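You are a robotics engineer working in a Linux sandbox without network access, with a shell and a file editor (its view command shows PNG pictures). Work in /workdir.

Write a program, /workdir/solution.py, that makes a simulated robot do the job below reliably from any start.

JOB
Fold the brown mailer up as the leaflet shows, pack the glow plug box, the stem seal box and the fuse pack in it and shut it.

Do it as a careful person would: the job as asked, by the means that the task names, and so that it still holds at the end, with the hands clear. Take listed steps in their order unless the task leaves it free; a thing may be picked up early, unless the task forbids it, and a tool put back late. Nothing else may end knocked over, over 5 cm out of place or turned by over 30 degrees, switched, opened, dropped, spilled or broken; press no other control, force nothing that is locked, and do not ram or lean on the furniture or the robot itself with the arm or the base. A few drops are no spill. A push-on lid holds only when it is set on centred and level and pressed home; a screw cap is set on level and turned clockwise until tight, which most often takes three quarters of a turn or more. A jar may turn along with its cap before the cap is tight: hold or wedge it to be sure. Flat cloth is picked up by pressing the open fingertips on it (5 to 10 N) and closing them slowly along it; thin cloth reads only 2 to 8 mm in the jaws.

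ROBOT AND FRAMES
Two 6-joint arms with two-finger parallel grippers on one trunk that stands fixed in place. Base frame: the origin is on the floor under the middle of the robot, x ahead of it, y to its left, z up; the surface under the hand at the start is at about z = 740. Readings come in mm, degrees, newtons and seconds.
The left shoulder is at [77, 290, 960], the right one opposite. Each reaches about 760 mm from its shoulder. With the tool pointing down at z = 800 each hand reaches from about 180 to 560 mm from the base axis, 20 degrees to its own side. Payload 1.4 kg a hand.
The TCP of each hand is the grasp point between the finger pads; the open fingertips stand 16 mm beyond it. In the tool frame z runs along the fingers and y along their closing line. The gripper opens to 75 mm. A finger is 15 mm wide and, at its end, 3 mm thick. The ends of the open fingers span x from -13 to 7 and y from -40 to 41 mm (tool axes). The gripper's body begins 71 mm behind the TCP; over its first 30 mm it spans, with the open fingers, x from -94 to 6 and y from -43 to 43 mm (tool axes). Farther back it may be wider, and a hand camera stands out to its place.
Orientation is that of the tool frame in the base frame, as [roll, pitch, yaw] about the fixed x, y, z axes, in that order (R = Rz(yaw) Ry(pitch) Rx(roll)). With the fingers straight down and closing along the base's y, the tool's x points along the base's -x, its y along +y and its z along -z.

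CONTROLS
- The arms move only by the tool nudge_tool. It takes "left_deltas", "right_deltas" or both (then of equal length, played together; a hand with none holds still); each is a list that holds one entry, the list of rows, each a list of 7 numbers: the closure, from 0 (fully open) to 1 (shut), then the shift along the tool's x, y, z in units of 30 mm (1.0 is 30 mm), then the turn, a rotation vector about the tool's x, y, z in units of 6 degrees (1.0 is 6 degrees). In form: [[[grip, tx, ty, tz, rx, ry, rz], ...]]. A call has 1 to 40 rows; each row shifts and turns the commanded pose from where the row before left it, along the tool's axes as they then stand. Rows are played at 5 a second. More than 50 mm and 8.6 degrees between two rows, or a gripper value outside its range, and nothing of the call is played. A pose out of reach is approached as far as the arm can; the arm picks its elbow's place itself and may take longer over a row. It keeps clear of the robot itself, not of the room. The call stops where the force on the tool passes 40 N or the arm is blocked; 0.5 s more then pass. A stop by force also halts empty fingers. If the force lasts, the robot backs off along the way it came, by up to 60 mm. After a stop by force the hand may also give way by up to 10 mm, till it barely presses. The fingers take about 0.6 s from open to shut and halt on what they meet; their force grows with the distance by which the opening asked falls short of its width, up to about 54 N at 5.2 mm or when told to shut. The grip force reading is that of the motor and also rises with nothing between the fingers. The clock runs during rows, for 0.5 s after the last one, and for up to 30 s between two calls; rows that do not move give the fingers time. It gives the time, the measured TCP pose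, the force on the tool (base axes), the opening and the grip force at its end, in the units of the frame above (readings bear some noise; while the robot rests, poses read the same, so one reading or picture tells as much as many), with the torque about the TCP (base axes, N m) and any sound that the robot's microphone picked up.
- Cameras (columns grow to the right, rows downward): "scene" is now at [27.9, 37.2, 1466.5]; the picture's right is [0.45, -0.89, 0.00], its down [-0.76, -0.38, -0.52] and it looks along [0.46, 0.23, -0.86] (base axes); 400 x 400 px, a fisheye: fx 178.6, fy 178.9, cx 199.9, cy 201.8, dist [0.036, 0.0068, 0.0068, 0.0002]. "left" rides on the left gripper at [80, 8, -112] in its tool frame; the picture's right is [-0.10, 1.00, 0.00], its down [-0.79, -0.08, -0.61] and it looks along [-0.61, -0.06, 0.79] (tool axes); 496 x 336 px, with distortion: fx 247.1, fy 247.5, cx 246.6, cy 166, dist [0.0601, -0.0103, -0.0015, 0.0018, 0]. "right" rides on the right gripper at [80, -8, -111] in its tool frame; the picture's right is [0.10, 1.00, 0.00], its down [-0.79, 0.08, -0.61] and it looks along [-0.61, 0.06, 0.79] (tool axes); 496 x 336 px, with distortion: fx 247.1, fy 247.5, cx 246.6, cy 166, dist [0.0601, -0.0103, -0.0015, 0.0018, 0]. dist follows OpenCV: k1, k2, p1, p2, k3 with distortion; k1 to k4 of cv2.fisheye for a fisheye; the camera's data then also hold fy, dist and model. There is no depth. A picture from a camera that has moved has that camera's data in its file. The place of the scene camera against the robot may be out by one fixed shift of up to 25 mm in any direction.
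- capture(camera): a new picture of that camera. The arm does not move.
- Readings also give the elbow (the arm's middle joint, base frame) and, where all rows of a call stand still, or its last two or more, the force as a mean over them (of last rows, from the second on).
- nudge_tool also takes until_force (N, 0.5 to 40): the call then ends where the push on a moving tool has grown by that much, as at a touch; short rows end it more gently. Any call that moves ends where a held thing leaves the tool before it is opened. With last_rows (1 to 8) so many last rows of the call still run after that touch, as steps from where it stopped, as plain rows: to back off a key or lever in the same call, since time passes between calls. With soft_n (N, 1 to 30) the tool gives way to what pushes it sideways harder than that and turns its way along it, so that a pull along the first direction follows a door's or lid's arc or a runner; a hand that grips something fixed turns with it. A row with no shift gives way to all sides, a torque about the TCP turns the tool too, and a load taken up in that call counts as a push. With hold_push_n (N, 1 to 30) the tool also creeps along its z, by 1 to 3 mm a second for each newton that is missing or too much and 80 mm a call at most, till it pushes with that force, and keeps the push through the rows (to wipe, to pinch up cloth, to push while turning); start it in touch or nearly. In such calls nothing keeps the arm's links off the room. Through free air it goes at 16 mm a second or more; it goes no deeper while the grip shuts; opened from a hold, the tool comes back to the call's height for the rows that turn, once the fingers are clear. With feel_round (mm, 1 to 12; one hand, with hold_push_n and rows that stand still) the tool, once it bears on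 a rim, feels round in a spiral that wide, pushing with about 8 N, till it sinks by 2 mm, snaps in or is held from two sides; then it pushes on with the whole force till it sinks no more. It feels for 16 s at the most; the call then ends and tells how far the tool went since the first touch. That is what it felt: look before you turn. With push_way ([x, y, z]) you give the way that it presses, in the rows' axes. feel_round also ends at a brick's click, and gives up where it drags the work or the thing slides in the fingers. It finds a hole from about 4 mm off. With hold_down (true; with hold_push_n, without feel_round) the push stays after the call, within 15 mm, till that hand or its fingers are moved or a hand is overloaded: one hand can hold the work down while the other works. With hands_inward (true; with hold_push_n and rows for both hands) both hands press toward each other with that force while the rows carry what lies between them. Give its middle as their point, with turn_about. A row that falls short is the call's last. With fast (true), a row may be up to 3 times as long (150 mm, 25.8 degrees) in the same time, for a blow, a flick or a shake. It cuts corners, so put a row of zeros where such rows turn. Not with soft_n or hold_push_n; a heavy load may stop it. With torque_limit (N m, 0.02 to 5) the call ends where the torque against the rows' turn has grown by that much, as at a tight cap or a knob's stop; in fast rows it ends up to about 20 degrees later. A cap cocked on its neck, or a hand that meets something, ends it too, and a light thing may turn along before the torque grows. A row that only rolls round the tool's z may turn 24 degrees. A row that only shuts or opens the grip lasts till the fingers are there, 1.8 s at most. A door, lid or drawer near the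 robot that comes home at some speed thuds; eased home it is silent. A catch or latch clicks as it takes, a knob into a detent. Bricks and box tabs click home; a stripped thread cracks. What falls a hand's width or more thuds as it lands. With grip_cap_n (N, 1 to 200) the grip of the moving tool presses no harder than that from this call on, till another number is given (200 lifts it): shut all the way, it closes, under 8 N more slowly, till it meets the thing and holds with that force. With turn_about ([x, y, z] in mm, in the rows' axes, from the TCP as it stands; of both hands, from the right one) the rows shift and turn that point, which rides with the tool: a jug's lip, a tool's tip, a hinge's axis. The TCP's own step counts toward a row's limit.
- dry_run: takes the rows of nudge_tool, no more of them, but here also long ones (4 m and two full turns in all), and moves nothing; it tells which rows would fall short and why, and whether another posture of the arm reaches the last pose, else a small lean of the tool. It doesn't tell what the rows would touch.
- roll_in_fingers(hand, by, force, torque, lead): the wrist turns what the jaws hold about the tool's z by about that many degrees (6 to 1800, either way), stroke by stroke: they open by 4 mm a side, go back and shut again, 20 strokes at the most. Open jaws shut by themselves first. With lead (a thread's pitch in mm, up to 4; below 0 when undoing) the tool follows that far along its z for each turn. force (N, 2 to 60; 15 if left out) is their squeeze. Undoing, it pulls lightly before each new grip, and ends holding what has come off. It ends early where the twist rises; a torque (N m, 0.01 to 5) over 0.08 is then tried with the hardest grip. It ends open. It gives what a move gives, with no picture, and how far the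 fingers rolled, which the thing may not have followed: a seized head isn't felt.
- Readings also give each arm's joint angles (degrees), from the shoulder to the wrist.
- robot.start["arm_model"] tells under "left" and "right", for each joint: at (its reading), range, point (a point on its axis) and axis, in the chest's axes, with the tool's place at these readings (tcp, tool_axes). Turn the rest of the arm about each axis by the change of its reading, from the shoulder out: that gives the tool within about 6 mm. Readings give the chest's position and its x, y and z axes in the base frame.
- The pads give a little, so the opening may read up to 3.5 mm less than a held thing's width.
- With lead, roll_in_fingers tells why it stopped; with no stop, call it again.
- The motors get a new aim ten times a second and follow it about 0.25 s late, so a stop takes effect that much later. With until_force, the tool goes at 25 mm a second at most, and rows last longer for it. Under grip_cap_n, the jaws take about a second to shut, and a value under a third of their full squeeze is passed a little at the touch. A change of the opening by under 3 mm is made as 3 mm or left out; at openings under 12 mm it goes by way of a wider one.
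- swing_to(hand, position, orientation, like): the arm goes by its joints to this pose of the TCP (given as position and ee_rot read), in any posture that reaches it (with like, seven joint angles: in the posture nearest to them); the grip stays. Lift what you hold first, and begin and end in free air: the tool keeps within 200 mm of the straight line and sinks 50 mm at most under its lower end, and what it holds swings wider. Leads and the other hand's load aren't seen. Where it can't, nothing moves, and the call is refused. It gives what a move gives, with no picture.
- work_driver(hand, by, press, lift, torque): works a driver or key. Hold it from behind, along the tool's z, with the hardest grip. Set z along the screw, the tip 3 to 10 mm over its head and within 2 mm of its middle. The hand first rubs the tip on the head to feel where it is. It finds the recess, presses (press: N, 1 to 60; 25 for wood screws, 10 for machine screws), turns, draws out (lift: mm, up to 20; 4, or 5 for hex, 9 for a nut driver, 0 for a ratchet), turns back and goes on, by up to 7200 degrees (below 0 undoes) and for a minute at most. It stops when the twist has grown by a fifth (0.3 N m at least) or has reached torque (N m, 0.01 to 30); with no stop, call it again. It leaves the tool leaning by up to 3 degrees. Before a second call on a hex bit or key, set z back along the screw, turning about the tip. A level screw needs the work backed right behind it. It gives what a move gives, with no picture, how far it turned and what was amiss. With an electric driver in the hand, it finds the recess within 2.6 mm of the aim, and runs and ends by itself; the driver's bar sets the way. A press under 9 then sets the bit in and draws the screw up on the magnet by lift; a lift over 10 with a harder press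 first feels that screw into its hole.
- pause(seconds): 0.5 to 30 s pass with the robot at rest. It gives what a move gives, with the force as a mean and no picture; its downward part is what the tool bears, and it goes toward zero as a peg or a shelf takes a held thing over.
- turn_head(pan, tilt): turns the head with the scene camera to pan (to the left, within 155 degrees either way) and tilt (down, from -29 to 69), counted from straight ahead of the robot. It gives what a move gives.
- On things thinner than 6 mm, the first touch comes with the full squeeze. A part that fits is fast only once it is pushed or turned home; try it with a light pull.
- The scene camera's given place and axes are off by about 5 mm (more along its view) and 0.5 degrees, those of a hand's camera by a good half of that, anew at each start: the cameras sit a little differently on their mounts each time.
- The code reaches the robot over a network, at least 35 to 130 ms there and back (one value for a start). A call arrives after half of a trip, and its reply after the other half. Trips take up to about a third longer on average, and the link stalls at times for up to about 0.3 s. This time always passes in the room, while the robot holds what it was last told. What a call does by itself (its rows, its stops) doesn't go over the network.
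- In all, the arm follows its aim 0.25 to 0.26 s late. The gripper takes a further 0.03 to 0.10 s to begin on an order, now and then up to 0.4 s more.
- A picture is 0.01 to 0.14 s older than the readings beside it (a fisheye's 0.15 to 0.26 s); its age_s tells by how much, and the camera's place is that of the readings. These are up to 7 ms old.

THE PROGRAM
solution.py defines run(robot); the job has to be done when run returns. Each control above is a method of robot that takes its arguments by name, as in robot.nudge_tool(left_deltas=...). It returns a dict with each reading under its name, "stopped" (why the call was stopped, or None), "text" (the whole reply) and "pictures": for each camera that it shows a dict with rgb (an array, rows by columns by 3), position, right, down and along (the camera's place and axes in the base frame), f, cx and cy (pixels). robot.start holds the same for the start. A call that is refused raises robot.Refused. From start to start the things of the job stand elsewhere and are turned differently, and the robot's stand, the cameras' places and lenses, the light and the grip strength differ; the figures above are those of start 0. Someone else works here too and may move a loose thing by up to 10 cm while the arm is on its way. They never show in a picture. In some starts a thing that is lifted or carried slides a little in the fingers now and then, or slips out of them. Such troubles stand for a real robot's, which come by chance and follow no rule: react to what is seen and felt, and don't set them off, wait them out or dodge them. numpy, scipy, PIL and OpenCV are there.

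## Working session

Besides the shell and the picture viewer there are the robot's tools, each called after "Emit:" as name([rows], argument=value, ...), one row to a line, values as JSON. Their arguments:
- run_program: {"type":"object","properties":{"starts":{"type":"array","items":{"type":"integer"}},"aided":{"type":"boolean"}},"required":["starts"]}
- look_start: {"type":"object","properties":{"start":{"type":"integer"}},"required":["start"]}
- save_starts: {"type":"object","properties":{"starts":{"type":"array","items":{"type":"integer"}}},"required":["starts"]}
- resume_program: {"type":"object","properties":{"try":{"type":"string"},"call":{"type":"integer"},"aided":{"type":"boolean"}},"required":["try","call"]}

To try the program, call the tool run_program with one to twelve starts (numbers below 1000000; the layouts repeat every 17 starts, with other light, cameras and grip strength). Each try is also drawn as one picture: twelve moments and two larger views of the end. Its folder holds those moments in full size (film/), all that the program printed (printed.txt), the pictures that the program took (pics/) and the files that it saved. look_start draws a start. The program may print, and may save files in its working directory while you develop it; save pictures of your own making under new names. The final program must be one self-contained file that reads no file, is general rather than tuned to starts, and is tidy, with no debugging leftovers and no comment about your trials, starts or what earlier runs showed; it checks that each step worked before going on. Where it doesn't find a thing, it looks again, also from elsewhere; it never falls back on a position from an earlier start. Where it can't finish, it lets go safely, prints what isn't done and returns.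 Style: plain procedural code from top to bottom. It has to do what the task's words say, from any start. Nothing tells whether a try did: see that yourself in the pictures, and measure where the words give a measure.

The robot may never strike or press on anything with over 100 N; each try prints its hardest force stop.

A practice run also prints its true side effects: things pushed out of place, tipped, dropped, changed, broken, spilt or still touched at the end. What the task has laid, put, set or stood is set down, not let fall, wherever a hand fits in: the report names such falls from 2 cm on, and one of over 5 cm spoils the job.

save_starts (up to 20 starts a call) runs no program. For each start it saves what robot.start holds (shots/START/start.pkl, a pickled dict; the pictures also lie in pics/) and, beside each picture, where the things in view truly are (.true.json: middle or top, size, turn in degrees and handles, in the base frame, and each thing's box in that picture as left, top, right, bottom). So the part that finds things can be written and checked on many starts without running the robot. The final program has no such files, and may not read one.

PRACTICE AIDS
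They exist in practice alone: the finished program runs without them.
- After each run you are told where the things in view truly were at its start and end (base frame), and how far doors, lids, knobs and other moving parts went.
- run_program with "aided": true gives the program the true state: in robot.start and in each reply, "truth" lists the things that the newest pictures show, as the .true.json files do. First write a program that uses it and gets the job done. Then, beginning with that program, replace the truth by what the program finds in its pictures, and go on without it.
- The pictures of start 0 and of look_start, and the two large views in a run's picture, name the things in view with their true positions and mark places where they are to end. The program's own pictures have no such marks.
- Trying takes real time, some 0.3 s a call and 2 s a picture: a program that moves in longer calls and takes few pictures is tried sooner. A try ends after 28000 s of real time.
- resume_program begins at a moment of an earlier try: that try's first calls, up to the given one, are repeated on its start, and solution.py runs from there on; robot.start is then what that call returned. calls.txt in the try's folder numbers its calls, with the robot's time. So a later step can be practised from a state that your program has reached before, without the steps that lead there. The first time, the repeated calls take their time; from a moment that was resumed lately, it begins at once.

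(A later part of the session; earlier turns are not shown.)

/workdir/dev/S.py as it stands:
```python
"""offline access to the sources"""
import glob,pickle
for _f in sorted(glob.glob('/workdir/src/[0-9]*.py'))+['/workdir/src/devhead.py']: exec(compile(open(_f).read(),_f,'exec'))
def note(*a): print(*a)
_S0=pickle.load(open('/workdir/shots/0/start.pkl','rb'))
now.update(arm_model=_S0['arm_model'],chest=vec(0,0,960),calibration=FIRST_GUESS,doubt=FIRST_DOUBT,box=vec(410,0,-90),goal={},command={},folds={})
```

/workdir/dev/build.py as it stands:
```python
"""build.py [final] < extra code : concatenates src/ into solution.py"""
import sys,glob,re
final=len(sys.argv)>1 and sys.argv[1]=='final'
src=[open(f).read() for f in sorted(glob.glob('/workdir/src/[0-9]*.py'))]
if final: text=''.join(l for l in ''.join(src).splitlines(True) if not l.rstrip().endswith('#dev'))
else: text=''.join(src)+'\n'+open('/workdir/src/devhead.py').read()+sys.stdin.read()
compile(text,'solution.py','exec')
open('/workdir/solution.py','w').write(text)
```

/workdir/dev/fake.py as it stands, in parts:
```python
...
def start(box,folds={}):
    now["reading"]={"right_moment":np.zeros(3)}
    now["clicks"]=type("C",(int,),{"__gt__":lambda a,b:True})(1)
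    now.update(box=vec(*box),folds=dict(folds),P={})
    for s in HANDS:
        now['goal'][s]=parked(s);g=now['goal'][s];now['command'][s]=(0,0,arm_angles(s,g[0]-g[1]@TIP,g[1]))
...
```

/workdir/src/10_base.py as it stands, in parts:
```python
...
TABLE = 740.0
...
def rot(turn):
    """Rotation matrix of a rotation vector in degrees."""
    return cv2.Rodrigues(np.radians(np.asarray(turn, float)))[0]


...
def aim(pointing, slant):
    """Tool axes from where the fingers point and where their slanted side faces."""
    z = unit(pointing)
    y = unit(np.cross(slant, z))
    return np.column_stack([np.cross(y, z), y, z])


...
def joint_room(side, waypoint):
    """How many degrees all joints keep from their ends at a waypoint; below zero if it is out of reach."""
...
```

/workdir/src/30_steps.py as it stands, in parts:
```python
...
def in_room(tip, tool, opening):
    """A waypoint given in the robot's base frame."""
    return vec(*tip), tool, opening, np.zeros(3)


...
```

View /workdir/tmp/s867.png

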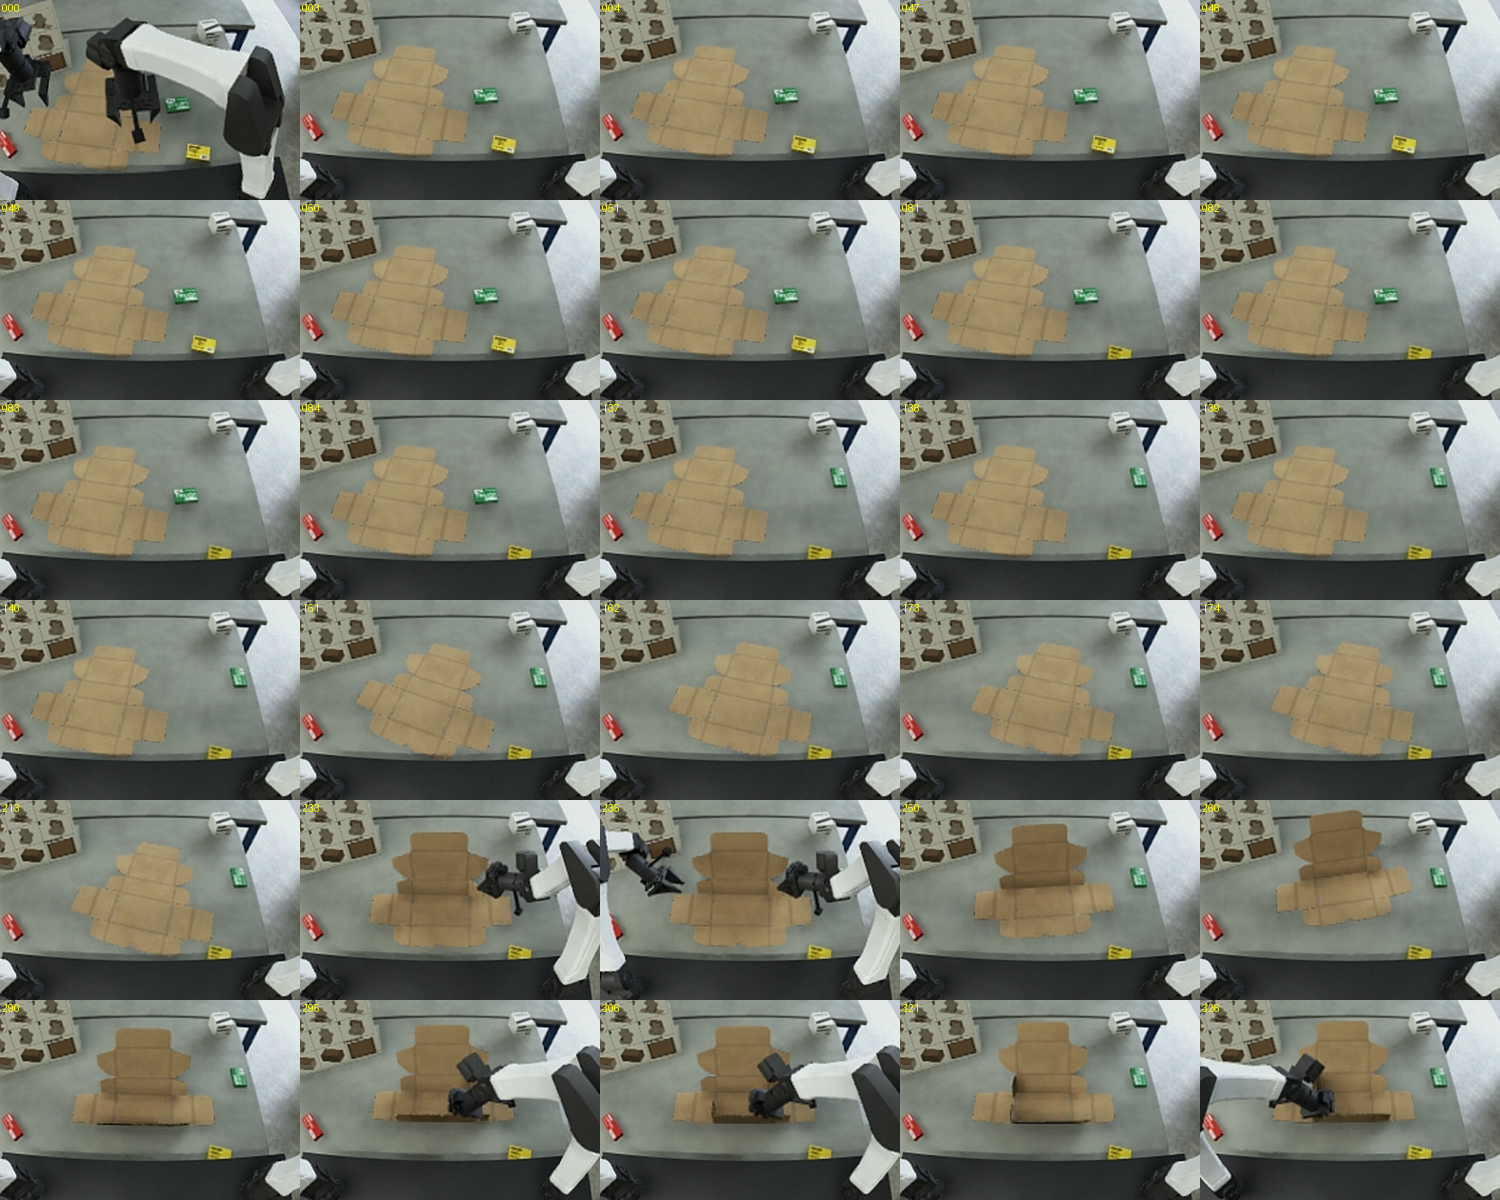

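```bash
cd /workdir && cat src/10_base.py
```

```text
"""Fold a roll-end mailer, pack three small cartons into it and shut it.

Lengths are in mm, angles in degrees, forces in newtons. The box frame has its origin on the
table under the middle of the mailer's bottom, X to the right, Y toward the lid and Z up.
A side is +1 (right) or -1 (left); it names a hand as well as a half of the mailer.
"""
import re
from contextlib import suppress
from functools import lru_cache

import cv2
import numpy as np
from scipy.ndimage import minimum_filter
from scipy.spatial import cKDTree

TABLE = 740.0
HANDS = {-1: "left", 1: "right"}
X, Y, Z = np.eye(3)
TIP = 16.0 * Z
HAND_CORNERS = np.array([(88, 0, -118), (-94, 43, -60), (-94, -43, -60), (6, 43, -60), (6, -43, -60), (-44, 0, -150)])
JOINTS = [0, 1, 3, 4, 5, 6]
STIFFNESS = np.array([380.0, 400.0, 400.0, 15.0, 14.0, 10.0])
SAG = np.array([0.0, -0.25, 0.45, 1.3, 0.1, 1.4])
HOME_POSTURE = np.array([0.0, 30.0, 85.0, 65.0, 90.0, 0.0])
EASY_POSTURE = np.array([10.0, 20.0, 90.0, 50.0, 90.0, 0.0])

# What is known so far: readings, commands, the calibration, the mailer's place and its folds.
now = {}


class GiveUp(Exception):
    """A step cannot be finished."""


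# ---------------------------------------------------------------- geometry

def vec(*values):
    return np.array(values, float)


def unit(v):
    return np.asarray(v, float) / np.linalg.norm(v)


def sin(degrees):
    return np.sin(np.radians(degrees))


def cos(degrees):
    return np.cos(np.radians(degrees))


def rot(turn):
    """Rotation matrix of a rotation vector in degrees."""
    return cv2.Rodrigues(np.radians(np.asarray(turn, float)))[0]


def turn_of(matrix):
    """Rotation vector of a rotation matrix, in degrees."""
    return np.degrees(cv2.Rodrigues(np.ascontiguousarray(matrix))[0].ravel())


def aim(pointing, slant):
    """Tool axes from where the fingers point and where their slanted side faces."""
    z = unit(pointing)
    y = unit(np.cross(slant, z))
    return np.column_stack([np.cross(y, z), y, z])


def box_frame():
    x, y, yaw = now["box"]
    return vec(x, y, TABLE), rot(yaw * Z)


def to_box(point):
    origin, axes = box_frame()
    return (point - origin) @ axes


# ---------------------------------------------------------------- the arms

def arm_chain(side, angles):
    """TCP, tool axes, joint axes and joint points of an arm at these joint angles."""
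    model = now["arm_model"][HANDS[side]]
    turned, shift, axes, points = np.eye(3), now["chest"], [], []
    for angle, j in zip(angles, JOINTS):
        axis, point = unit(model["axis"][j]), vec(*model["point"][j])
        axes.append(turned @ axis)
        points.append(turned @ point + shift)
        step = rot(axis * (angle - model["at"][j]))
        shift, turned = turned @ (point - step @ point) + shift, turned @ step
    tool = turned @ np.array(model["tool_axes"]).T
    return turned @ model["tcp"] + shift, tool, np.array(axes), np.array(points)


def arm_angles(side, place, tool, angles=EASY_POSTURE):
    """Joint angles that bring the TCP to a pose."""
    for _ in range(80):
        tcp, axes_now, axes, points = arm_chain(side, angles)
        miss = np.r_[place - tcp, 200 * np.radians(turn_of(tool @ axes_now.T))]
        if np.linalg.norm(miss) < 0.5:
            break
        slope = np.vstack([np.cross(axes, tcp - points).T, 200 * axes.T])
        damping = (25 + miss @ miss) * np.eye(6)
        angles = angles + np.degrees(np.linalg.solve(slope.T @ slope + damping, slope.T @ miss))
        angles[2] = max(angles[2], 8)
    return angles


def arm_errors(side, calibration):
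    """An arm's share of the calibration: joint offsets, camera mount, and the TCP's error in the home posture."""
    return np.split(calibration[:15] if side < 0 else calibration[15:30], [6, 12])


@lru_cache
def home_slopes(side):
    """How far a degree of each joint moves the TCP in the home posture."""
    tcp, _, axes, points = arm_chain(side, HOME_POSTURE)
    return np.radians(np.cross(axes, tcp - points))


def arm_shift(side, angles, calibration):
    """The rigid motion (turn, shift) from where the hand is read to where it truly is."""
    offsets, _, shift = arm_errors(side, calibration)
    tcp, tool, axes, points = arm_chain(side, angles)
    lever = np.cross(axes, points - tcp - tool @ vec(-20, 0, -110))[:, 2] / 300
    turned, shift = np.eye(3), shift - offsets @ home_slopes(side)
    for axis, point, error in zip(axes, points, offsets + SAG * lever):
        step = rot(axis * error)
        shift, turned = turned @ (point - step @ point) + shift, turned @ step
    return turned, shift


def read_pose(side, reading):
    """TCP, tool axes and joint angles as a reading gives them."""
    hand = HANDS[side]
    roll, pitch, yaw = reading[hand + "_ee_rot"]
    tool = rot(yaw * Z) @ rot(pitch * Y) @ rot(roll * X)
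    return vec(*reading[hand + "_position"]), tool, vec(*reading[hand + "_joint angles"])[JOINTS]


def tip_of(side, offset=(0, 0, 0)):
    """Where the middle of the fingertips (or a point beside it) now is, in the box frame."""
    tcp, tool, angles = read_pose(side, now["reading"])
    turned, shift = arm_shift(side, angles, now["calibration"])
    return to_box(turned @ (tcp + tool @ (TIP + offset)) + shift)


def opening_of(side):
    return now["reading"][HANDS[side] + "_opening"]


def has_card(side):
    return 1 < opening_of(side) < 9


def command_for(side, tip, tool, push, angles):
    """The command that truly brings the fingertips to a pose and lets them push with a force."""
    wanted = tip - tool @ TIP
    place, axes_read = wanted, tool
    for _ in range(2):
        angles = arm_angles(side, place, axes_read, angles)
        turned, shift = arm_shift(side, angles, now["calibration"])
        place, axes_read = (wanted - shift) @ turned, turned.T @ tool
    _, _, axes, points = arm_chain(side, angles)
    give = np.cross(axes, tip - points) @ push / 1000 / STIFFNESS
    return place + give @ np.cross(axes, place - points), rot(np.degrees(give @ axes)) @ axes_read, angles


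def take_stock(side):
    """Go on from where a hand is, as at the start or after a call that ended early."""
    tcp, tool, angles = read_pose(side, now["reading"])
    turned, shift = arm_shift(side, angles, now["calibration"])
    opening = now["goal"][side][2] if side in now["goal"] else opening_of(side)
    now["command"][side] = tcp, tool, angles
    now["goal"][side] = turned @ (tcp + tool @ TIP) + shift, turned @ tool, opening, np.zeros(3)


def pose(tip, tool, opening, push=(0, 0, 0)):
    """A waypoint from fingertip place, tool axes, opening and push, all in the box frame."""
    origin, axes = box_frame()
    return origin + axes @ vec(*tip), axes @ tool, opening, axes @ vec(*push)


def shifted(side, by, opening=None):
    """The hand's last waypoint, shifted along the box's axes and without a push."""
    tip, tool, last_opening, _ = now["goal"][side]
    return tip + box_frame()[1] @ vec(*by), tool, last_opening if opening is None else opening, np.zeros(3)


def beside(waypoint, by):
    """A waypoint shifted along the box's axes."""
    return waypoint[0] + box_frame()[1] @ vec(*by), *waypoint[1:]


def lag_of(side):
    """How far the fingertips have stayed behind their last waypoint, along the box's axes."""
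    return to_box(now["goal"][side][0]) - tip_of(side)


def between(a, b, share):
    tool = a[1] @ rot(share * turn_of(a[1].T @ b[1]))
    return a[0] + share * (b[0] - a[0]), tool, b[2], a[3] + share * (b[3] - a[3])


def fine_steps(paths, step, turn):
    """Cut the hands' ways through their waypoints into short steps, as many for each hand."""
    paths = {side: [now["goal"][side]] + (path if isinstance(path, list) else [path])
             for side, path in paths.items()}
    goals = {side: [] for side in paths}
    for leg in range(1, max(map(len, paths.values()))):
        ends = {side: (path[min(leg, len(path)) - 1], path[min(leg, len(path) - 1)]) for side, path in paths.items()}
        count = max(max(np.linalg.norm(b[0] - a[0]) / step, np.linalg.norm(turn_of(a[1].T @ b[1])) / turn,
                        np.linalg.norm(b[3] - a[3]) / 6, 1) for a, b in ends.values())
        count = int(np.ceil(count - 1e-6))
        for side, (a, b) in ends.items():
            goals[side] += [between(a, b, (i + 1) / count) for i in range(count)]
    return goals


def rows_for(goals):
    """Each hand's rows for these steps, and for each row the number of its step."""
    rows, steps = {side: [] for side in goals}, []
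    for number, batch in enumerate(zip(*goals.values())):
        starts = {side: now["command"][side] for side in goals}
        for side, goal in zip(goals, batch):
            now["goal"][side] = goal
            now["command"][side] = command_for(side, goal[0], goal[1], goal[3], starts[side][2])
        spans = {side: (now["command"][side][0] - start[0], turn_of(start[1].T @ now["command"][side][1]))
                 for side, start in starts.items()}
        parts = int(max(max(np.linalg.norm(s) / 48, np.linalg.norm(t) / 8.4) for s, t in spans.values())) + 1
        steps += [number] * parts
        for side, (shift, turning) in spans.items():
            grip = float(np.clip(1 - now["goal"][side][2] / 75, 0, 1))
            for part in range(parts):
                axes = starts[side][1] @ rot(turning * part / parts)
                rows[side].append([grip, *(shift @ axes / parts / 30).tolist(), *(turning / parts / 6).tolist()])
    return rows, steps


def move(paths, step=30.0, turn=7.0, rest=0, tries=12, **options):
    """Play waypoints for one hand or both, in step with each other. Tells whether all was played."""
    goals = fine_steps(paths, step, turn)
    rows, steps = rows_for(goals)
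    steps += steps[-1:] * rest
    for own in rows.values():
        own += [[own[-1][0]] + [0.0] * 6] * rest
    for first in range(0, len(steps), 40):
        deltas = {HANDS[side] + "_deltas": [own[first:first + 40]] for side, own in rows.items()}
        reading = now["reading"] = now["robot"].nudge_tool(**deltas, **options)
        now["clicks"] += reading["text"].count("click")
        if not reading["stopped"] and "short by" not in reading["text"]:
            continue
        report(paths, True)  #dev
        idle = {side: now["goal"][side] for side in HANDS if side not in paths}
        for side in HANDS if reading["stopped"] else paths:
            take_stock(side)
        let_slip = re.search(r"in row (\d+).*left the tool", reading["text"])
        short = re.search(r"row (\d+):.*short by ([\d.]+) mm and ([\d.]+) deg", reading["text"])
        if short and (float(short[2]) > 30 or float(short[3]) > 12 or not tries):
            raise GiveUp("a hand cannot reach far enough")
        if tries and (let_slip or short):
            reached = steps[first + int((let_slip or short)[1]) - 1] + (not let_slip)
            if reached <= steps[-1]:
                left_over = {side: own[reached:] for side, own in goals.items()}
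                return move({**idle, **left_over}, step, turn, rest, tries - 1, **options)
        if any(goal[3].any() for goal in idle.values()):
            move(idle, tries=0)
        return False
    report(paths)  #dev
    return True


def travel(goals):
    """Take hands through free air by turning all joints evenly, which keeps the joints off their ends."""
    paths = {}
    for side, (tip, tool, opening, push) in goals.items():
        stations = np.linspace(now["command"][side][2], arm_angles(side, tip - tool @ TIP, tool), 6)[1:-1]
        poses = [arm_chain(side, angles)[:2] for angles in stations]
        paths[side] = [(tcp + axes @ TIP, axes, opening, push) for tcp, axes in poses] + [goals[side]]
    return move(paths, step=45, rest=1)


def push_of(side):
    """The force with which a hand pushes, in the box frame."""
    return -vec(*now["reading"][HANDS[side] + "_contact_force"]) @ box_frame()[1]


def bear_down(side, force, depth=25.0):
    """Lower a hand till it presses down with a force. Tells whether it came to press within a depth."""
    while force + push_of(side)[2] > 2:
        drop = min((force + push_of(side)[2]) / 4, 3)
        depth -= drop
        if depth < 0:
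            return False
        move({side: shifted(side, -drop * Z)}, rest=1)
    return True


def set_jaws(side, opening, rest=3, **options):
    move({side: (*now["goal"][side][:2], opening, now["goal"][side][3])}, rest=rest, **options)


def joint_room(side, waypoint):
    """How many degrees all joints keep from their ends at a waypoint; below zero if it is out of reach."""
    tcp, tool, angles = command_for(side, *waypoint[:2], np.zeros(3), EASY_POSTURE)
    low, high = np.array(now["arm_model"][HANDS[side]]["range"])[JOINTS].T
    x, y, z = (tcp + HAND_CORNERS @ tool.T).T
    at_trunk = np.any((x < 190) & (np.abs(y) < 470) & (z < 880))
    too_far = np.linalg.norm(arm_chain(side, angles)[0] - tcp) > 8
    return min(*(angles - low), *(high - angles), angles[2] - 15) - 80 * (at_trunk or too_far)


def wait(seconds):
    now["reading"] = now["robot"].pause(seconds=seconds)
```

```bash
cd /workdir && sed -n 50,84p runs/078_start867007/calls.txt | cut -c1-260; tail -15 runs/078_start867007/calls.txt | cut -c1-260; cat dev/fake.py | head -60
```

```text
50 88.8 s nudge_tool
51 89.8 s nudge_tool
52 90.9 s nudge_tool
53 91.9 s nudge_tool
54 92.9 s nudge_tool
55 94.0 s nudge_tool
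56 95.0 s nudge_tool
57 96.0 s nudge_tool
58 97.0 s nudge_tool
59 98.1 s nudge_tool
60 99.3 s nudge_tool
61 104.6 s nudge_tool
62 105.8 s nudge_tool
63 106.8 s nudge_tool
64 108.6 s nudge_tool
65 110.1 s nudge_tool
66 114.2 s nudge_tool
67 114.3 s capture
68 114.5 s capture
69 114.7 s capture
70 114.8 s capture
71 121.6 s nudge_tool
72 123.4 s nudge_tool
73 123.5 s capture
74 125.8 s nudge_tool
75 126.8 s nudge_tool
76 127.9 s nudge_tool
77 128.9 s nudge_tool
78 129.9 s nudge_tool
79 131.0 s nudge_tool
80 132.0 s nudge_tool
81 133.0 s nudge_tool
82 134.1 s nudge_tool
83 135.1 s nudge_tool
84 136.1 s nudge_tool
525 1023.7 s nudge_tool
526 1024.7 s nudge_tool
527 1025.6 s nudge_tool
528 1026.4 s nudge_tool
529 1027.3 s nudge_tool
530 1028.2 s nudge_tool
531 1029.0 s nudge_tool
532 1029.8 s nudge_tool
533 1030.7 s nudge_tool
534 1031.5 s nudge_tool
535 1032.3 s nudge_tool
536 1033.2 s nudge_tool
537 1034.2 s nudge_tool
538 1035.0 s nudge_tool
539 1039.9 s nudge_tool
"""fake robot: checks joint margins, table clearance, panel hits and hand gaps of every move"""
from chk import *
import sys,types
CL={}
def _cloud(o,side):
    k=(round(o/3)*3,side)
    if k not in CL: CL[k]=cloud(*k)
    return CL[k]
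VERB=dict(all=False)
def _state(side,g,q):
    tip,T,o,_=g;q=arm_angles(side,tip-T@TIP,T,q);c=arm_chain(side,q)
    mg=np.minimum(q-LIM[:,0],LIM[:,1]-q);m=mg.min() if np.linalg.norm(c[0]-tip+T@TIP)<2 else -99
    P,lab=_cloud(o,side);ax,pt=c[2][4],c[3][4];u=unit(np.cross(ax,(.3,.5,.8)));v=np.cross(ax,u)
    Mo=np.array([pt+ax*a+30*(u*cos(b)+v*sin(b)) for a in (0,22,45) for b in range(0,360,30)])
    return q,m,int(mg.argmin()),np.vstack([P@T.T+tip,Mo]),np.r_[lab,[5]*len(Mo)]
def move(paths,step=30.,turn=7.,rest=0,**k):
    goals=fine_steps(paths,max(step,10),max(turn,5));f=sys._getframe(1)
    if f.f_code.co_name=='travel': f=f.f_back
    M={s:(99,0) for s in paths};Zc={s:999 for s in paths};H={s:{} for s in paths};G=999;XB={s:999 for s in paths};LF={s:(999,0) for s in paths}
    for i in range(len(next(iter(goals.values())))):
        for s in paths:
            q,m,j,P,lab=_state(s,goals[s][i],now['command'][s][2]);now['goal'][s]=goals[s][i];now['command'][s]=(0,0,q);now['P'][s]=P
            M[s]=min(M[s],(round(m),j));far=lab%10>0;Zc[s]=min(Zc[s],round(P[far,2].min()-TABLE))
            near=(np.abs(P[:,1])<440)&(P[:,2]<865)
            if near.any(): XB[s]=min(XB[s],round(P[near,0].min()))
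            B=to_box(P)
            pts=arm_chain(s,q)[3];A=np.linspace(pts[2],pts[3],12)
            for Q,r,tag in((P,0,None),(A,40,'forearm')):
                u=(Q-(568,115,740))@rot(30*Y);d=np.linalg.norm(np.c_[np.maximum(-u[:,0],0),np.maximum(-u[:,1],0),np.maximum(u[:,2]-300,0)],axis=1)-r+np.minimum(-u[:,0],0)*(u[:,1]>0)
                LF[s]=min(LF[s],(round(d.min()),tag or LABEL[lab[d.argmin()]]))
            for n,(R,t) in panel_frames(now['folds']).items():
                if abs(R[2,2])>.99 and t[2]<1 and now['folds'].get(n,0)==0 and abs(on_panel(n,(*PANELS[n][3][1],0),now['folds'])[2])<5: continue
                Q=(B[far]-t)@R;d=np.hypot(sample(SD[n],Q[:,:2]+500),np.maximum(np.abs(Q[:,2]-1.5)-1.5,0));a=d.argmin()
                nm=(n if isinstance(n,str) else n[0]+'-+'[n[1]>0])
                if d[a]<H[s].get(nm,(7,))[0]: H[s][nm]=(round(float(d[a])),LABEL[lab[far][a]])
        if len(now['P'])==2: G=min(G,round(cKDTree(now['P'][1][::3]).query(now['P'][-1][::3])[0].min()))
    out=''
    for s in paths:
        w=(f" m{M[s][0]}j{M[s][1]}" if M[s][0]<10 else '')+(f" z{Zc[s]}" if Zc[s]<12 else '')+(f" x{XB[s]}" if XB[s]<165 else '')+(f" LEAF{LF[s]}" if LF[s][0]<25 else '')+''.join(f" {n}:{v[0]}{v[1]}" for n,v in H[s].items())
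        if w: out+=' '+HANDS[s][0]+w
    if G<50: out+=f' gap{G}'
    if out or VERB['all']: print(f"{f.f_code.co_name}:{f.f_lineno}",out)
    return True
def tip_of(side,offset=(0,0,0)): g=now['goal'][side];return to_box(g[0]+g[1]@vec(*offset))
def opening_of(side): return 6.
LABEL[5]='motor'
def take_view(s): return None
def measure(*a,**k): return 1.
def locate(*a,**k): now['folds'].setdefault('lid',0)
def need(*a,**k): print('--',a)
def parts(): return ''
def mark(n): print('--',n)
def note(*a): pass
def wait(s): pass
def start(box,folds={}):
    now["reading"]={"right_moment":np.zeros(3)}
    now["clicks"]=type("C",(int,),{"__gt__":lambda a,b:True})(1)
    now.update(box=vec(*box),folds=dict(folds),P={})
    for s in HANDS:
        now['goal'][s]=parked(s);g=now['goal'][s];now['command'][s]=(0,0,arm_angles(s,g[0]-g[1]@TIP,g[1]))
```

View /workdir/runs/078_start867007/pics/055_right.png

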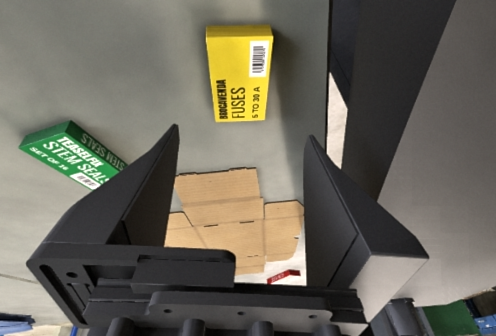

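```bash
cd /workdir && cat src/30_steps.py; cat src/devhead.py; cat dev/full.py
```

```text
# ---------------------------------------------------------------- getting ready

WORKPLACE = vec(356, 0, -103)


def in_room(tip, tool, opening):
    """A waypoint given in the robot's base frame."""
    return vec(*tip), tool, opening, np.zeros(3)


def parked(side):
    return in_room((230, 480 * side * -1, 960), aim(-Z, (1, -0.6 * side, 0)), 75)


def turn_head(pan=0, tilt=60):
    now["reading"] = now["robot"].turn_head(pan=pan, tilt=tilt)


def look_around():
    """Views of the table, one after the other: from the head, from the head turned aside, from the hands."""
    yield take_view(0)
    for pan, tilt in [(0, 66), (30, 56), (-30, 56)]:
        turn_head(pan, tilt)
        view = take_view(0)
        turn_head()
        yield view
    for side in HANDS:
        for tip, lean in [((350, -side * 380, 930), -0.12), ((480, -side * 340, 940), 0.15)]:
            travel({side: in_room(tip, aim((lean, 0, -1), X), 75)})
            view = take_view(side)
            travel({side: parked(side)})
            yield view


def search(find, what):
    for view in look_around():
        found = find(view)
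        if found is not None:
            return found
    raise GiveUp(f"the {what} is not to be seen")


def begin(robot):
    now.update(robot=robot, reading=robot.start, arm_model=robot.start["arm_model"],
               chest=vec(*robot.start["chest position"]), calibration=FIRST_GUESS, doubt=FIRST_DOUBT,
               box=WORKPLACE.copy(), folds={}, goal={}, command={}, clicks=0)
    for side in HANDS:
        take_stock(side)


def survey_views(side):
    """Pictures of the blank from one hand in many postures."""
    views, flip = [], vec(1, -side, 1)
    for tip, pointing, slant in [
        ((330, 220, 120), (0, 0, -1), (1, -0.8, 0)),
        ((480, 190, 80), (0, 0, -1), (0, -1, 0)),
        ((540, 150, 130), (0.4, -0.6, -0.6), (-0.3, -1, 0)),
        ((430, 170, 100), (0, -0.7, -0.7), (1, 0, 0)),
        ((330, 130, 100), (0.3, -0.7, -0.6), (1, 0.3, 0)),
        ((300, 100, 70), (0, 0, -1), (1, 0, 0)),
        ((350, 20, 90), (0, -0.2, -1), (0.3, -1, 0)),
        ((430, 20, 70), (0.4, -0.1, -1), (1, 0, 0)),
    ]:
        move({side: in_room(flip * tip + TABLE * Z, aim(flip * pointing, flip * slant), 75)}, step=40, rest=2)
        views.append(take_view(side))
    move({side: parked(side)}, step=45)
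    return views


def survey():
    """Calibrate arms and cameras on the flat blank, which has to lie still meanwhile."""
    for _ in range(3):
        views = [locate({})]
        first = now["box"].copy()
        for side in HANDS:
            views += survey_views(side)
        locate({})
        if np.abs(now["box"] - first).max() < 3 and calibrate(views):
            return
        note("RETRY survey")  #dev
        now["box"] = search(find_blank, "flat mailer")
    raise GiveUp("the flat mailer could not be measured")
import pickle as _pk, glob as _gl, sys as _sys
np.set_printoptions(precision=1, suppress=True, linewidth=220)
DEV = {"log": None, "views": [], "marks": {}, "truth": {}}
SHORT = {"front wall": "F", "back wall": "B", "lid": "lid", "tuck flap": "tuck"}
for _s in ("left", "right"):
    for _k, _v in {"front ear": "fe", "back ear": "be", "outer wall": "o", "wall top": "t", "inner wall": "i", "lid wing": "w"}.items():
        SHORT[_s + " " + _k] = _s[0].upper() + _v
def note(*a):
    if DEV["log"] is None: DEV["log"] = open("log.txt", "w")
    print(*a, file=DEV["log"], flush=True)
def truth(name, r=None):
    return next((t for t in (r or now["reading"]).get("truth", []) if t["name"] == name), None)
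def parts(r=None, changed=False):
    r = r or now["reading"]; m = truth("brown mailer", r); d = {}
    if m: d["box"] = f"({m['centre'][0]:.0f},{m['centre'][1]:.0f},{m['yaw']:.0f}" + (f" z{m['centre'][2]-741:.0f} t{m['tilt']}" if m["tilt"] or m["centre"][2] > 742 else "") + ")"
    d.update({SHORT[t['name'][13:]] + "=": f"{t['now']:.0f}".replace("-0", "0") for t in sorted(r.get("truth", []), key=lambda t: t["name"]) if "now" in t and t["name"][13:] in SHORT})
    old = DEV.setdefault("old", {})
    out = " ".join(k + v for k, v in d.items() if (v != old.get(k, "0") if changed else v != "0"))
    old.update(d)
    return out
def report(paths, bad=False):
    r = now["reading"]; f = _sys._getframe(2)
    name = f.f_code.co_name
    extra = [l.replace("the held thing left the tool; the commanded pose is now the measured one", "LEFT")[:150] for l in r["text"].split("\n") if not l.startswith(("stops so far", "t:", "left_", "right_", "chest", "head", "left joints", "right joints"))]
    if name in DEV.get("quiet", ("travel", "withdraw", "bear_down")) and not extra: return
    if name in ("set_jaws", "travel"): name = f.f_back.f_code.co_name
    s = f"{r['t']:.0f} {name[:10]} "
    for side in paths:
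        h = HANDS[side]
        s += f"{h[0]}{tip_of(side).round()} e{(tip_of(side) - to_box(now['goal'][side][0])).round()} F{-(r[h + '_contact_force'] @ box_frame()[1]).round()} o{r[h + '_opening']:.0f} "
    note(s, parts(changed=True), *(["!!"] if extra and "heard" not in extra[0] else []), *extra)
    if (truth("brown mailer") or {"tilt": 0})["tilt"] > 25: note("!!! FAILED tipped"); raise GiveUp("tipped")
def keep_view(view, reply):
    DEV["views"].append(dict(view, truth=reply.get("truth"), now={k: _pk.loads(_pk.dumps(v)) for k, v in now.items() if k not in ("robot", "reading")}))
    _pk.dump(DEV["views"][-1], open(f"view{len(DEV['views']) - 1:03d}.pkl", "wb"))
def _key(r): return (r["t"], *r["left_position"], *r["right_position"])
def mark(name):
    wait(0.5); now["mark"] = name
    DEV["marks"][_key(now["reading"])] = _pk.dumps({k: v for k, v in now.items() if k not in ("robot", "reading")})
    _pk.dump(DEV["marks"], open("marks.pkl", "wb"))
    parts(changed=True); note("=== MARK", name, "t", now["reading"]["t"], " ".join(k + v for k, v in DEV["old"].items() if k == "box" or abs(float(v)) > 3).replace("box(", "("), "own", now["box"].round())
def resumed(robot):
    k = np.array(_key(robot.start))
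    M = [(np.abs(np.array(m) - k).sum(), -i, f, m, d) for i, f in enumerate(sorted(_gl.glob("/workdir/runs/*/marks.pkl"))) for m, d in _pk.load(open(f, "rb")).items()]
    best = min(M, key=lambda m: m[:2])
    note("resumed", best[2][14:], round(best[0], 1))
    now["clicks"] = 0
    now.update(_pk.loads(best[4]))
    now["robot"], now["reading"] = robot, robot.start
    return now.get("mark")
def need(name, **ranges):
    take_view(0); mark(name); parts(changed=True)
    seen = [SHORT[t['name'][13:]] for t in now["reading"].get("truth", []) if "now" in t and t["name"][13:] in SHORT]
    for k, (lo, hi) in ranges.items():
        v = DEV.get("old", {}).get(k + "=")
        if v is not None and k in seen and not lo <= float(v) <= hi:
            note("!!! FAILED", name, k, v); raise GiveUp(name)
STAGES=list(zip(["placed","back","front","ears","first side","sides","packed","flaps","shut"],STEPS.values(),
 [{},dict(B=(60,100)),dict(F=(60,100)),dict(Lfe=(75,105),Lbe=(75,105),Rfe=(75,105),Rbe=(75,105)),dict(Ri=(85,95),Ro=(87,93)),dict(Li=(85,95),Lo=(87,93)),{},{},dict(lid=(86,95))]))
def run(robot):
  try:
    if robot.start["t"]>1: todo=STAGES[[s[0] for s in STAGES].index(resumed(robot))+1:]
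    else: begin(robot);todo=STAGES
    for name,do,ranges in todo:
        do()
        need(name,**ranges)
        if name==STOP: break
  except GiveUp as e:
    note("!!! GAVE UP",e);take_view(0);mark("gave up")
    for side in HANDS:
        with suppress(GiveUp,robot.Refused): let_go_safely(side)
```

```bash
cd /workdir && sed -n 36,52p runs/078_start867007/calls.txt | tr '\n' ';'; echo; sed -n 505,526p runs/078_start867007/calls.txt | tr '\n' ';'; echo; cat runs/078_start867007/pics/055_right.json | tr -d ' \n' | cut -c1-900; echo; python3 - <<'E'
import json,numpy as np
c=json.load(open('runs/078_start867007/pics/055_right.json'))
p=np.array(c['position']);r,d,a=(np.array(c[k]) for k in('right','down','along'))
for u,v in[(240,75),(207,36),(272,38),(268,120),(213,122)]:
    ray=a+r*(u-c['cx'])/c['f']+d*(v-c['cy'])/c['f']
    print((p+ray*(757-p[2])/ray[2]).round())
E
cat dev/tway3.py; cat dev/chk.py | head -40
```

```text
36 59.5 s nudge_tool;37 59.7 s capture;38 62.7 s nudge_tool;39 62.8 s capture;40 65.8 s capture;41 66.0 s capture;42 66.2 s capture;43 66.3 s capture;44 81.6 s nudge_tool;45 83.5 s nudge_tool;46 83.6 s capture;47 85.7 s nudge_tool;48 86.7 s nudge_tool;49 87.7 s nudge_tool;50 88.8 s nudge_tool;51 89.8 s nudge_tool;52 90.9 s nudge_tool;
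505 1000.2 s capture;506 1000.3 s capture;507 1001.4 s capture;508 1006.2 s nudge_tool;509 1007.3 s nudge_tool;510 1008.2 s nudge_tool;511 1009.1 s nudge_tool;512 1009.9 s nudge_tool;513 1010.8 s nudge_tool;514 1011.6 s nudge_tool;515 1012.4 s nudge_tool;516 1013.4 s nudge_tool;517 1014.2 s nudge_tool;518 1015.1 s nudge_tool;519 1015.9 s nudge_tool;520 1016.8 s nudge_tool;521 1017.6 s nudge_tool;522 1019.0 s nudge_tool;523 1020.4 s nudge_tool;524 1022.3 s nudge_tool;525 1023.7 s nudge_tool;526 1024.7 s nudge_tool;
{"position":[210.7,-324.8,929.9],"right":[-0.9585,0.2745,0.0777],"down":[0.2207,0.5415,0.8112],"along":[0.1807,0.7946,-0.5796],"f":247.1,"cx":246.6,"cy":166.0,"fy":247.5,"dist":[0.0601,-0.0103,-0.0015,0.0018,0],"model":"radial","age_s":0.033}

[ 235. -209.  757.]
[ 248. -246.  757.]
[ 205. -230.  757.]
[ 224. -153.  757.]
[ 275. -169.  757.]
import fake,S,sys,time
from fake import *
from multiprocessing import Pool
start((420,8,-94))
def old_way(side, place, grip, height):
    tip, tool, _, _ = now["goal"][side]
    last_tip, last_tool, _, _ = at_carton(place, grip, height, 0)
    turn = turn_of(last_tool @ tool.T)[2]
    ways = [[in_room((*(tip + share * (last_tip - tip))[:2], last_tip[2]), rot(share * whole * Z) @ tool, 0)
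             for share in (0, 0.25, 0.5, 0.75, 1)] for whole in (turn, turn - np.copysign(360, turn))]
    return max(ways, key=lambda way: min(joint_room(side, waypoint) for waypoint in way))
def true_room(side,way):
    P=[between(a,b,s) for a,b in zip(way,way[1:]) for s in (0,.33,.67)]
    return round(min(joint_room(side,w) for w in P))
def one(seed):
    r=np.random.default_rng(seed);name=list(BERTHS)[seed%3]
    side=int(r.choice([-1,1])) if r.random()<.3 else (-1 if name=='glow plug box' else 1)
    if seed%2:
        place=vec(r.uniform(220,390),-side*r.uniform(260,540),r.uniform(0,180))
        if hard_to_pack(name,place): return None
        grip=(BERTHS[name][2],0);to=berth_of(name,side)+box_frame()[1]@(side*240,-15,0)
    else:
        place=vec(r.uniform(220,620),-side*r.uniform(30,540),r.uniform(0,180))
        rooms = {(tilt, lean): grip_room(side, handier_way(side, place, (tilt, lean)), (tilt, lean)) for tilt in (-12, 0, 15, 30, 45, 55) for lean in (0, -11, 11)}
        grips = sorted((grip for grip in rooms if rooms[grip] > 3),key=lambda grip: abs(grip[1]) / 2 + abs(grip[0] - 25) / 15 - min(rooms[grip], 16))
        if not grips: return None
        grip=grips[0];to=vec(r.uniform(290,520),-side*r.uniform(320,470),r.choice([0,0,-30,30,-60,60,90]))
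        if grip_room(side,to,grip)<10: return None
    way=handier_way(side,place,grip)
    now['goal'][side]=at_carton(way,grip,17,0)
    return seed%2,name,side,way.round(),grip,to.round(),true_room(side,old_way(side,to,grip,45)),true_room(side,turning_way(side,to,grip,45))
if __name__=='__main__':
    R=[r for r in Pool(4).map(one,range(900)) if r]
    for k in (0,1): print(k,sum(r[0]==k for r in R),'old<0',sum(r[-2]<0 for r in R if r[0]==k),'new<0',sum(r[-1]<0 for r in R if r[0]==k))
    for r in R:
        if r[-1]<3: print(r)
from S import *
now['box']=WORKPLACE.copy()
LIM=np.array([[-148,173],[-88,118],[2,175],[-88,88],[2,178],[-118,118.]])
def cloud(o,side=1):
    P=[];lab=[]
    for z in np.r_[16:-60:-4,-60]:
        xs=np.interp(-z,[-16,0,20,45,60],[-7,-16,-35,-62,-94]);t=np.interp(-z,[-16,0,30,60],[2.5,5,12,24])
        for s in(-1,1):
            for x in np.linspace(xs,6,max(3,int((6-xs)/6))):
                for y in (0,t): P.append((x,s*(o/2+y),z));lab.append((0 if z>-15 else 1)+(0 if s<0 else 10))
    for x in np.linspace(-94,6,11):
        for y in np.linspace(-43,43,9):
            for z in(-60,-75,-90): P.append((x,y,z));lab.append(2)
    for z in np.linspace(-90,-260,14):
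        for a in range(0,360,30): P.append((-43.6+33*cos(a),33*sin(a),z));lab.append(3)
    for d in np.ndindex(3,3,3): P.append(vec(88,-8*side,-118)+rot(-38*Y)@((vec(*d)-1)*[21,21,12]));lab.append(4)
    for x in range(0,80,10): P.append((x,-8*side,-128));lab.append(4)
    return np.array(P)-TIP,np.array(lab)
SD={}
for n,(_,_,_,ol) in PANELS.items():
    m=np.zeros((1000,1000),np.uint8);cv2.fillPoly(m,[np.int32(np.round(np.array(ol)+500))],1);SD[n]=cv2.distanceTransform(1-m,cv2.DIST_L2,5)
LABEL={0:'tip-',10:'tip+',1:'fin-',11:'fin+',2:'body',3:'wrist',4:'cam'}
def check(side,tip,tool,o,folds=None,skip=()):
    p,T,_,_=pose(tip,tool,o);q=arm_angles(side,p-T@TIP,T);c=arm_chain(side,q)
    mg=np.minimum(q-LIM[:,0],LIM[:,1]-q);m=mg.min() if np.linalg.norm(c[0]-p+T@TIP)<2 else -99
    P,lab=cloud(o,side);P=P@tool.T+tip;far=(lab%10>0)
    out=dict(m=round(m),j=int(mg.argmin()),z=round(P[far,2].min()),zt=round(P[~far,2].min()),x=round((P@box_frame()[1].T)[:,0].min()+now['box'][0]),P=P)
    if folds is not None:
        hits=[]
        for n,(R,t) in panel_frames(folds).items():
            Q=(P-t)@R;d=np.hypot(sample(SD[n],Q[:,:2]+500),np.maximum(np.abs(Q[:,2]-1.5)-1.5,0))
            if n in skip: d=np.where(far,d,99)
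            i=d.argmin();hits.append((round(float(d[i])),n if isinstance(n,str) else n[0]+'-+'[n[1]>0],LABEL[lab[i]]))
        out['hits']=sorted(hits)[:2]
    return out
def show(tag,*a,**k):
    o=check(*a,**k);print(tag,{k:v for k,v in o.items() if k!='P'});return o
def gap(a,b): return round(cKDTree(a['P']).query(b['P'])[0].min())
def grip_(side,wall,th,phi,skew,slant,radius=30,y=112):
    way=1 if wall=='back' else -1
```

```bash
cd /workdir && (echo 'STOP=None'; cat dev/full.py) | python3 dev/build.py && cat dev/S.py | head -20 && cat > dev/treach.py <<'E'
import fake,S,sys,time
from fake import *
from multiprocessing import Pool
start((356,0,-103))
def best(a):
    x,y=a;side=1;out=[]
    for ahead in (-0.6,-0.4,-0.2,0,0.2):
        for inward in (-0.4,0,0.4):
            for sl in (-90,-45,0,45,90):
                w=in_room((x,y,TABLE+17),aim((ahead,side*inward,-1),rot(sl*Z)@X),0)
                out.append((round(joint_room(side,w)),ahead,inward,sl))
    out.sort(reverse=True)
    return a,out[:4]
if __name__=='__main__':
    for r in Pool(4).map(best,[(x,y) for x in (180,200,220,250) for y in (0,-100,-180,-260,-340,-420,-500,-580)]): print(r)
E
cd dev && time python3 treach.py
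```

```text
"""offline access to the sources"""
import glob,pickle
for _f in sorted(glob.glob('/workdir/src/[0-9]*.py'))+['/workdir/src/devhead.py']: exec(compile(open(_f).read(),_f,'exec'))
def note(*a): print(*a)
_S0=pickle.load(open('/workdir/shots/0/start.pkl','rb'))
now.update(arm_model=_S0['arm_model'],chest=vec(0,0,960),calibration=FIRST_GUESS,doubt=FIRST_DOUBT,box=vec(410,0,-90),goal={},command={},folds={})
((180, 0), [(55, -0.4, 0.4, 0), (53, -0.6, 0.4, 0), (39, -0.4, 0, 0), (32, -0.6, 0, 0)])
((180, -100), [(50, -0.6, 0.4, 0), (47, -0.4, 0, 0), (41, -0.4, 0.4, 0), (38, -0.6, 0, 0)])
((180, -180), [(44, -0.6, 0.4, 0), (43, -0.4, 0, 0), (41, -0.6, 0, 0), (37, -0.4, -0.4, 0)])
((180, -260), [(43, -0.6, 0.4, 0), (42, -0.4, -0.4, 0), (42, -0.6, 0, 0), (38, -0.6, -0.4, 0)])
((180, -340), [(43, -0.6, -0.4, 0), (42, -0.4, 0.4, 0), (42, -0.6, 0, 0), (38, -0.6, 0.4, 0)])
((180, -420), [(44, 0, 0.4, -45), (44, -0.6, -0.4, 0), (43, -0.2, 0.4, -45), (43, -0.4, 0, 0)])
((180, -500), [(50, -0.2, 0, -45), (50, -0.6, -0.4, 0), (48, -0.2, 0, -90), (47, -0.4, 0, 0)])
((180, -580), [(58, 0.2, 0, -90), (57, 0.2, 0, -45), (56, 0, 0, 0), (54, 0, 0, -45)])
((200, 0), [(58, -0.4, 0.4, 0), (53, 0, 0, 0), (51, -0.6, 0.4, 90), (51, -0.6, 0.4, 0)])
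((200, -100), [(50, -0.2, 0, 0), (50, -0.6, 0.4, 90), (50, -0.6, 0.4, 0), (49, -0.6, 0.4, 45)])
((200, -180), [(47, -0.4, 0, 0), (46, -0.4, 0, 45), (46, -0.6, 0.4, 45), (46, -0.6, 0.4, 0)])
((200, -260), [(42, -0.4, 0, 0), (42, -0.4, -0.4, 45), (42, -0.4, -0.4, 0), (41, -0.6, 0.4, 45)])
((200, -340), [(42, -0.4, 0.4, 0), (42, -0.4, 0.4, -45), (42, -0.4, 0, 0), (41, -0.6, -0.4, 45)])
((200, -420), [(47, 0, 0.4, -45), (47, -0.4, 0, 0), (46, -0.4, 0, -45), (46, -0.6, -0.4, 0)])
((200, -500), [(52, -0.2, 0, -45), (51, -0.2, 0, -90), (50, -0.2, 0, 0), (50, -0.6, -0.4, 0)])
((200, -580), [(59, 0.2, 0, -90), (58, 0.2, 0, -45), (58, -0.4, -0.4, -45), (56, -0.4, -0.4, 0)])
((220, 0), [(58, -0.4, 0.4, 90), (58, -0.4, 0.4, 0), (57, -0.4, 0.4, 45), (54, -0.2, 0.4, 0)])
((220, -100), [(51, -0.2, 0, 90), (51, -0.2, 0, 0), (51, -0.4, 0.4, 45), (50, -0.2, 0, 45)])
((220, -180), [(47, 0, -0.4, 0), (45, -0.4, 0.4, 0), (45, -0.4, 0, 90), (45, -0.4, 0, -45)])
((220, -260), [(45, -0.4, 0.4, 0), (45, -0.4, 0, 45), (45, -0.4, 0, 0), (44, -0.2, -0.4, 45)])
((220, -340), [(45, -0.4, 0, 0), (45, -0.4, 0, -45), (45, -0.4, -0.4, 0), (44, -0.2, 0.4, -45)])
((220, -420), [(47, 0, 0.4, 0), (47, 0, 0.4, -45), (45, -0.4, 0, 45), (45, -0.4, 0, -90)])
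((220, -500), [(51, -0.2, 0, 0), (51, -0.2, 0, -90), (51, -0.4, -0.4, -45), (50, -0.2, 0, -45)])
((220, -580), [(59, 0.2, 0, -45), (59, 0.2, 0, -90), (59, -0.4, -0.4, 0), (59, -0.4, -0.4, -90)])
((250, 0), [(63, -0.2, 0.4, 45), (61, -0.2, 0.4, 0), (60, -0.2, 0.4, 90), (53, -0.4, 0.4, 90)])
((250, -100), [(54, 0, 0, 45), (53, -0.4, 0.4, 90), (52, -0.4, 0.4, 45), (52, -0.4, 0.4, 0)])
((250, -180), [(51, -0.2, 0, 45), (50, -0.2, 0, 0), (49, -0.4, 0.4, -45), (48, 0.2, -0.4, 45)])
((250, -260), [(46, -0.2, -0.4, 45), (46, -0.2, -0.4, 0), (45, -0.2, -0.4, 90), (45, -0.2, -0.4, -45)])
((250, -340), [(46, -0.2, 0.4, 0), (46, -0.2, 0.4, -45), (45, -0.2, 0.4, 45), (45, -0.2, 0.4, -90)])
((250, -420), [(51, -0.2, 0, -45), (50, -0.2, 0, 0), (49, -0.4, -0.4, 45), (48, 0.2, 0.4, -45)])
((250, -500), [(54, 0, 0, -45), (53, -0.4, -0.4, -90), (52, -0.4, -0.4, 45), (52, -0.4, -0.4, 0)])
((250, -580), [(60, -0.2, -0.4, -45), (59, 0.2, 0, -90), (58, 0.2, 0, 0), (58, 0.2, 0, -45)])
real	0m3.442s
user	0m6.056s
sys	0m0.134s
```

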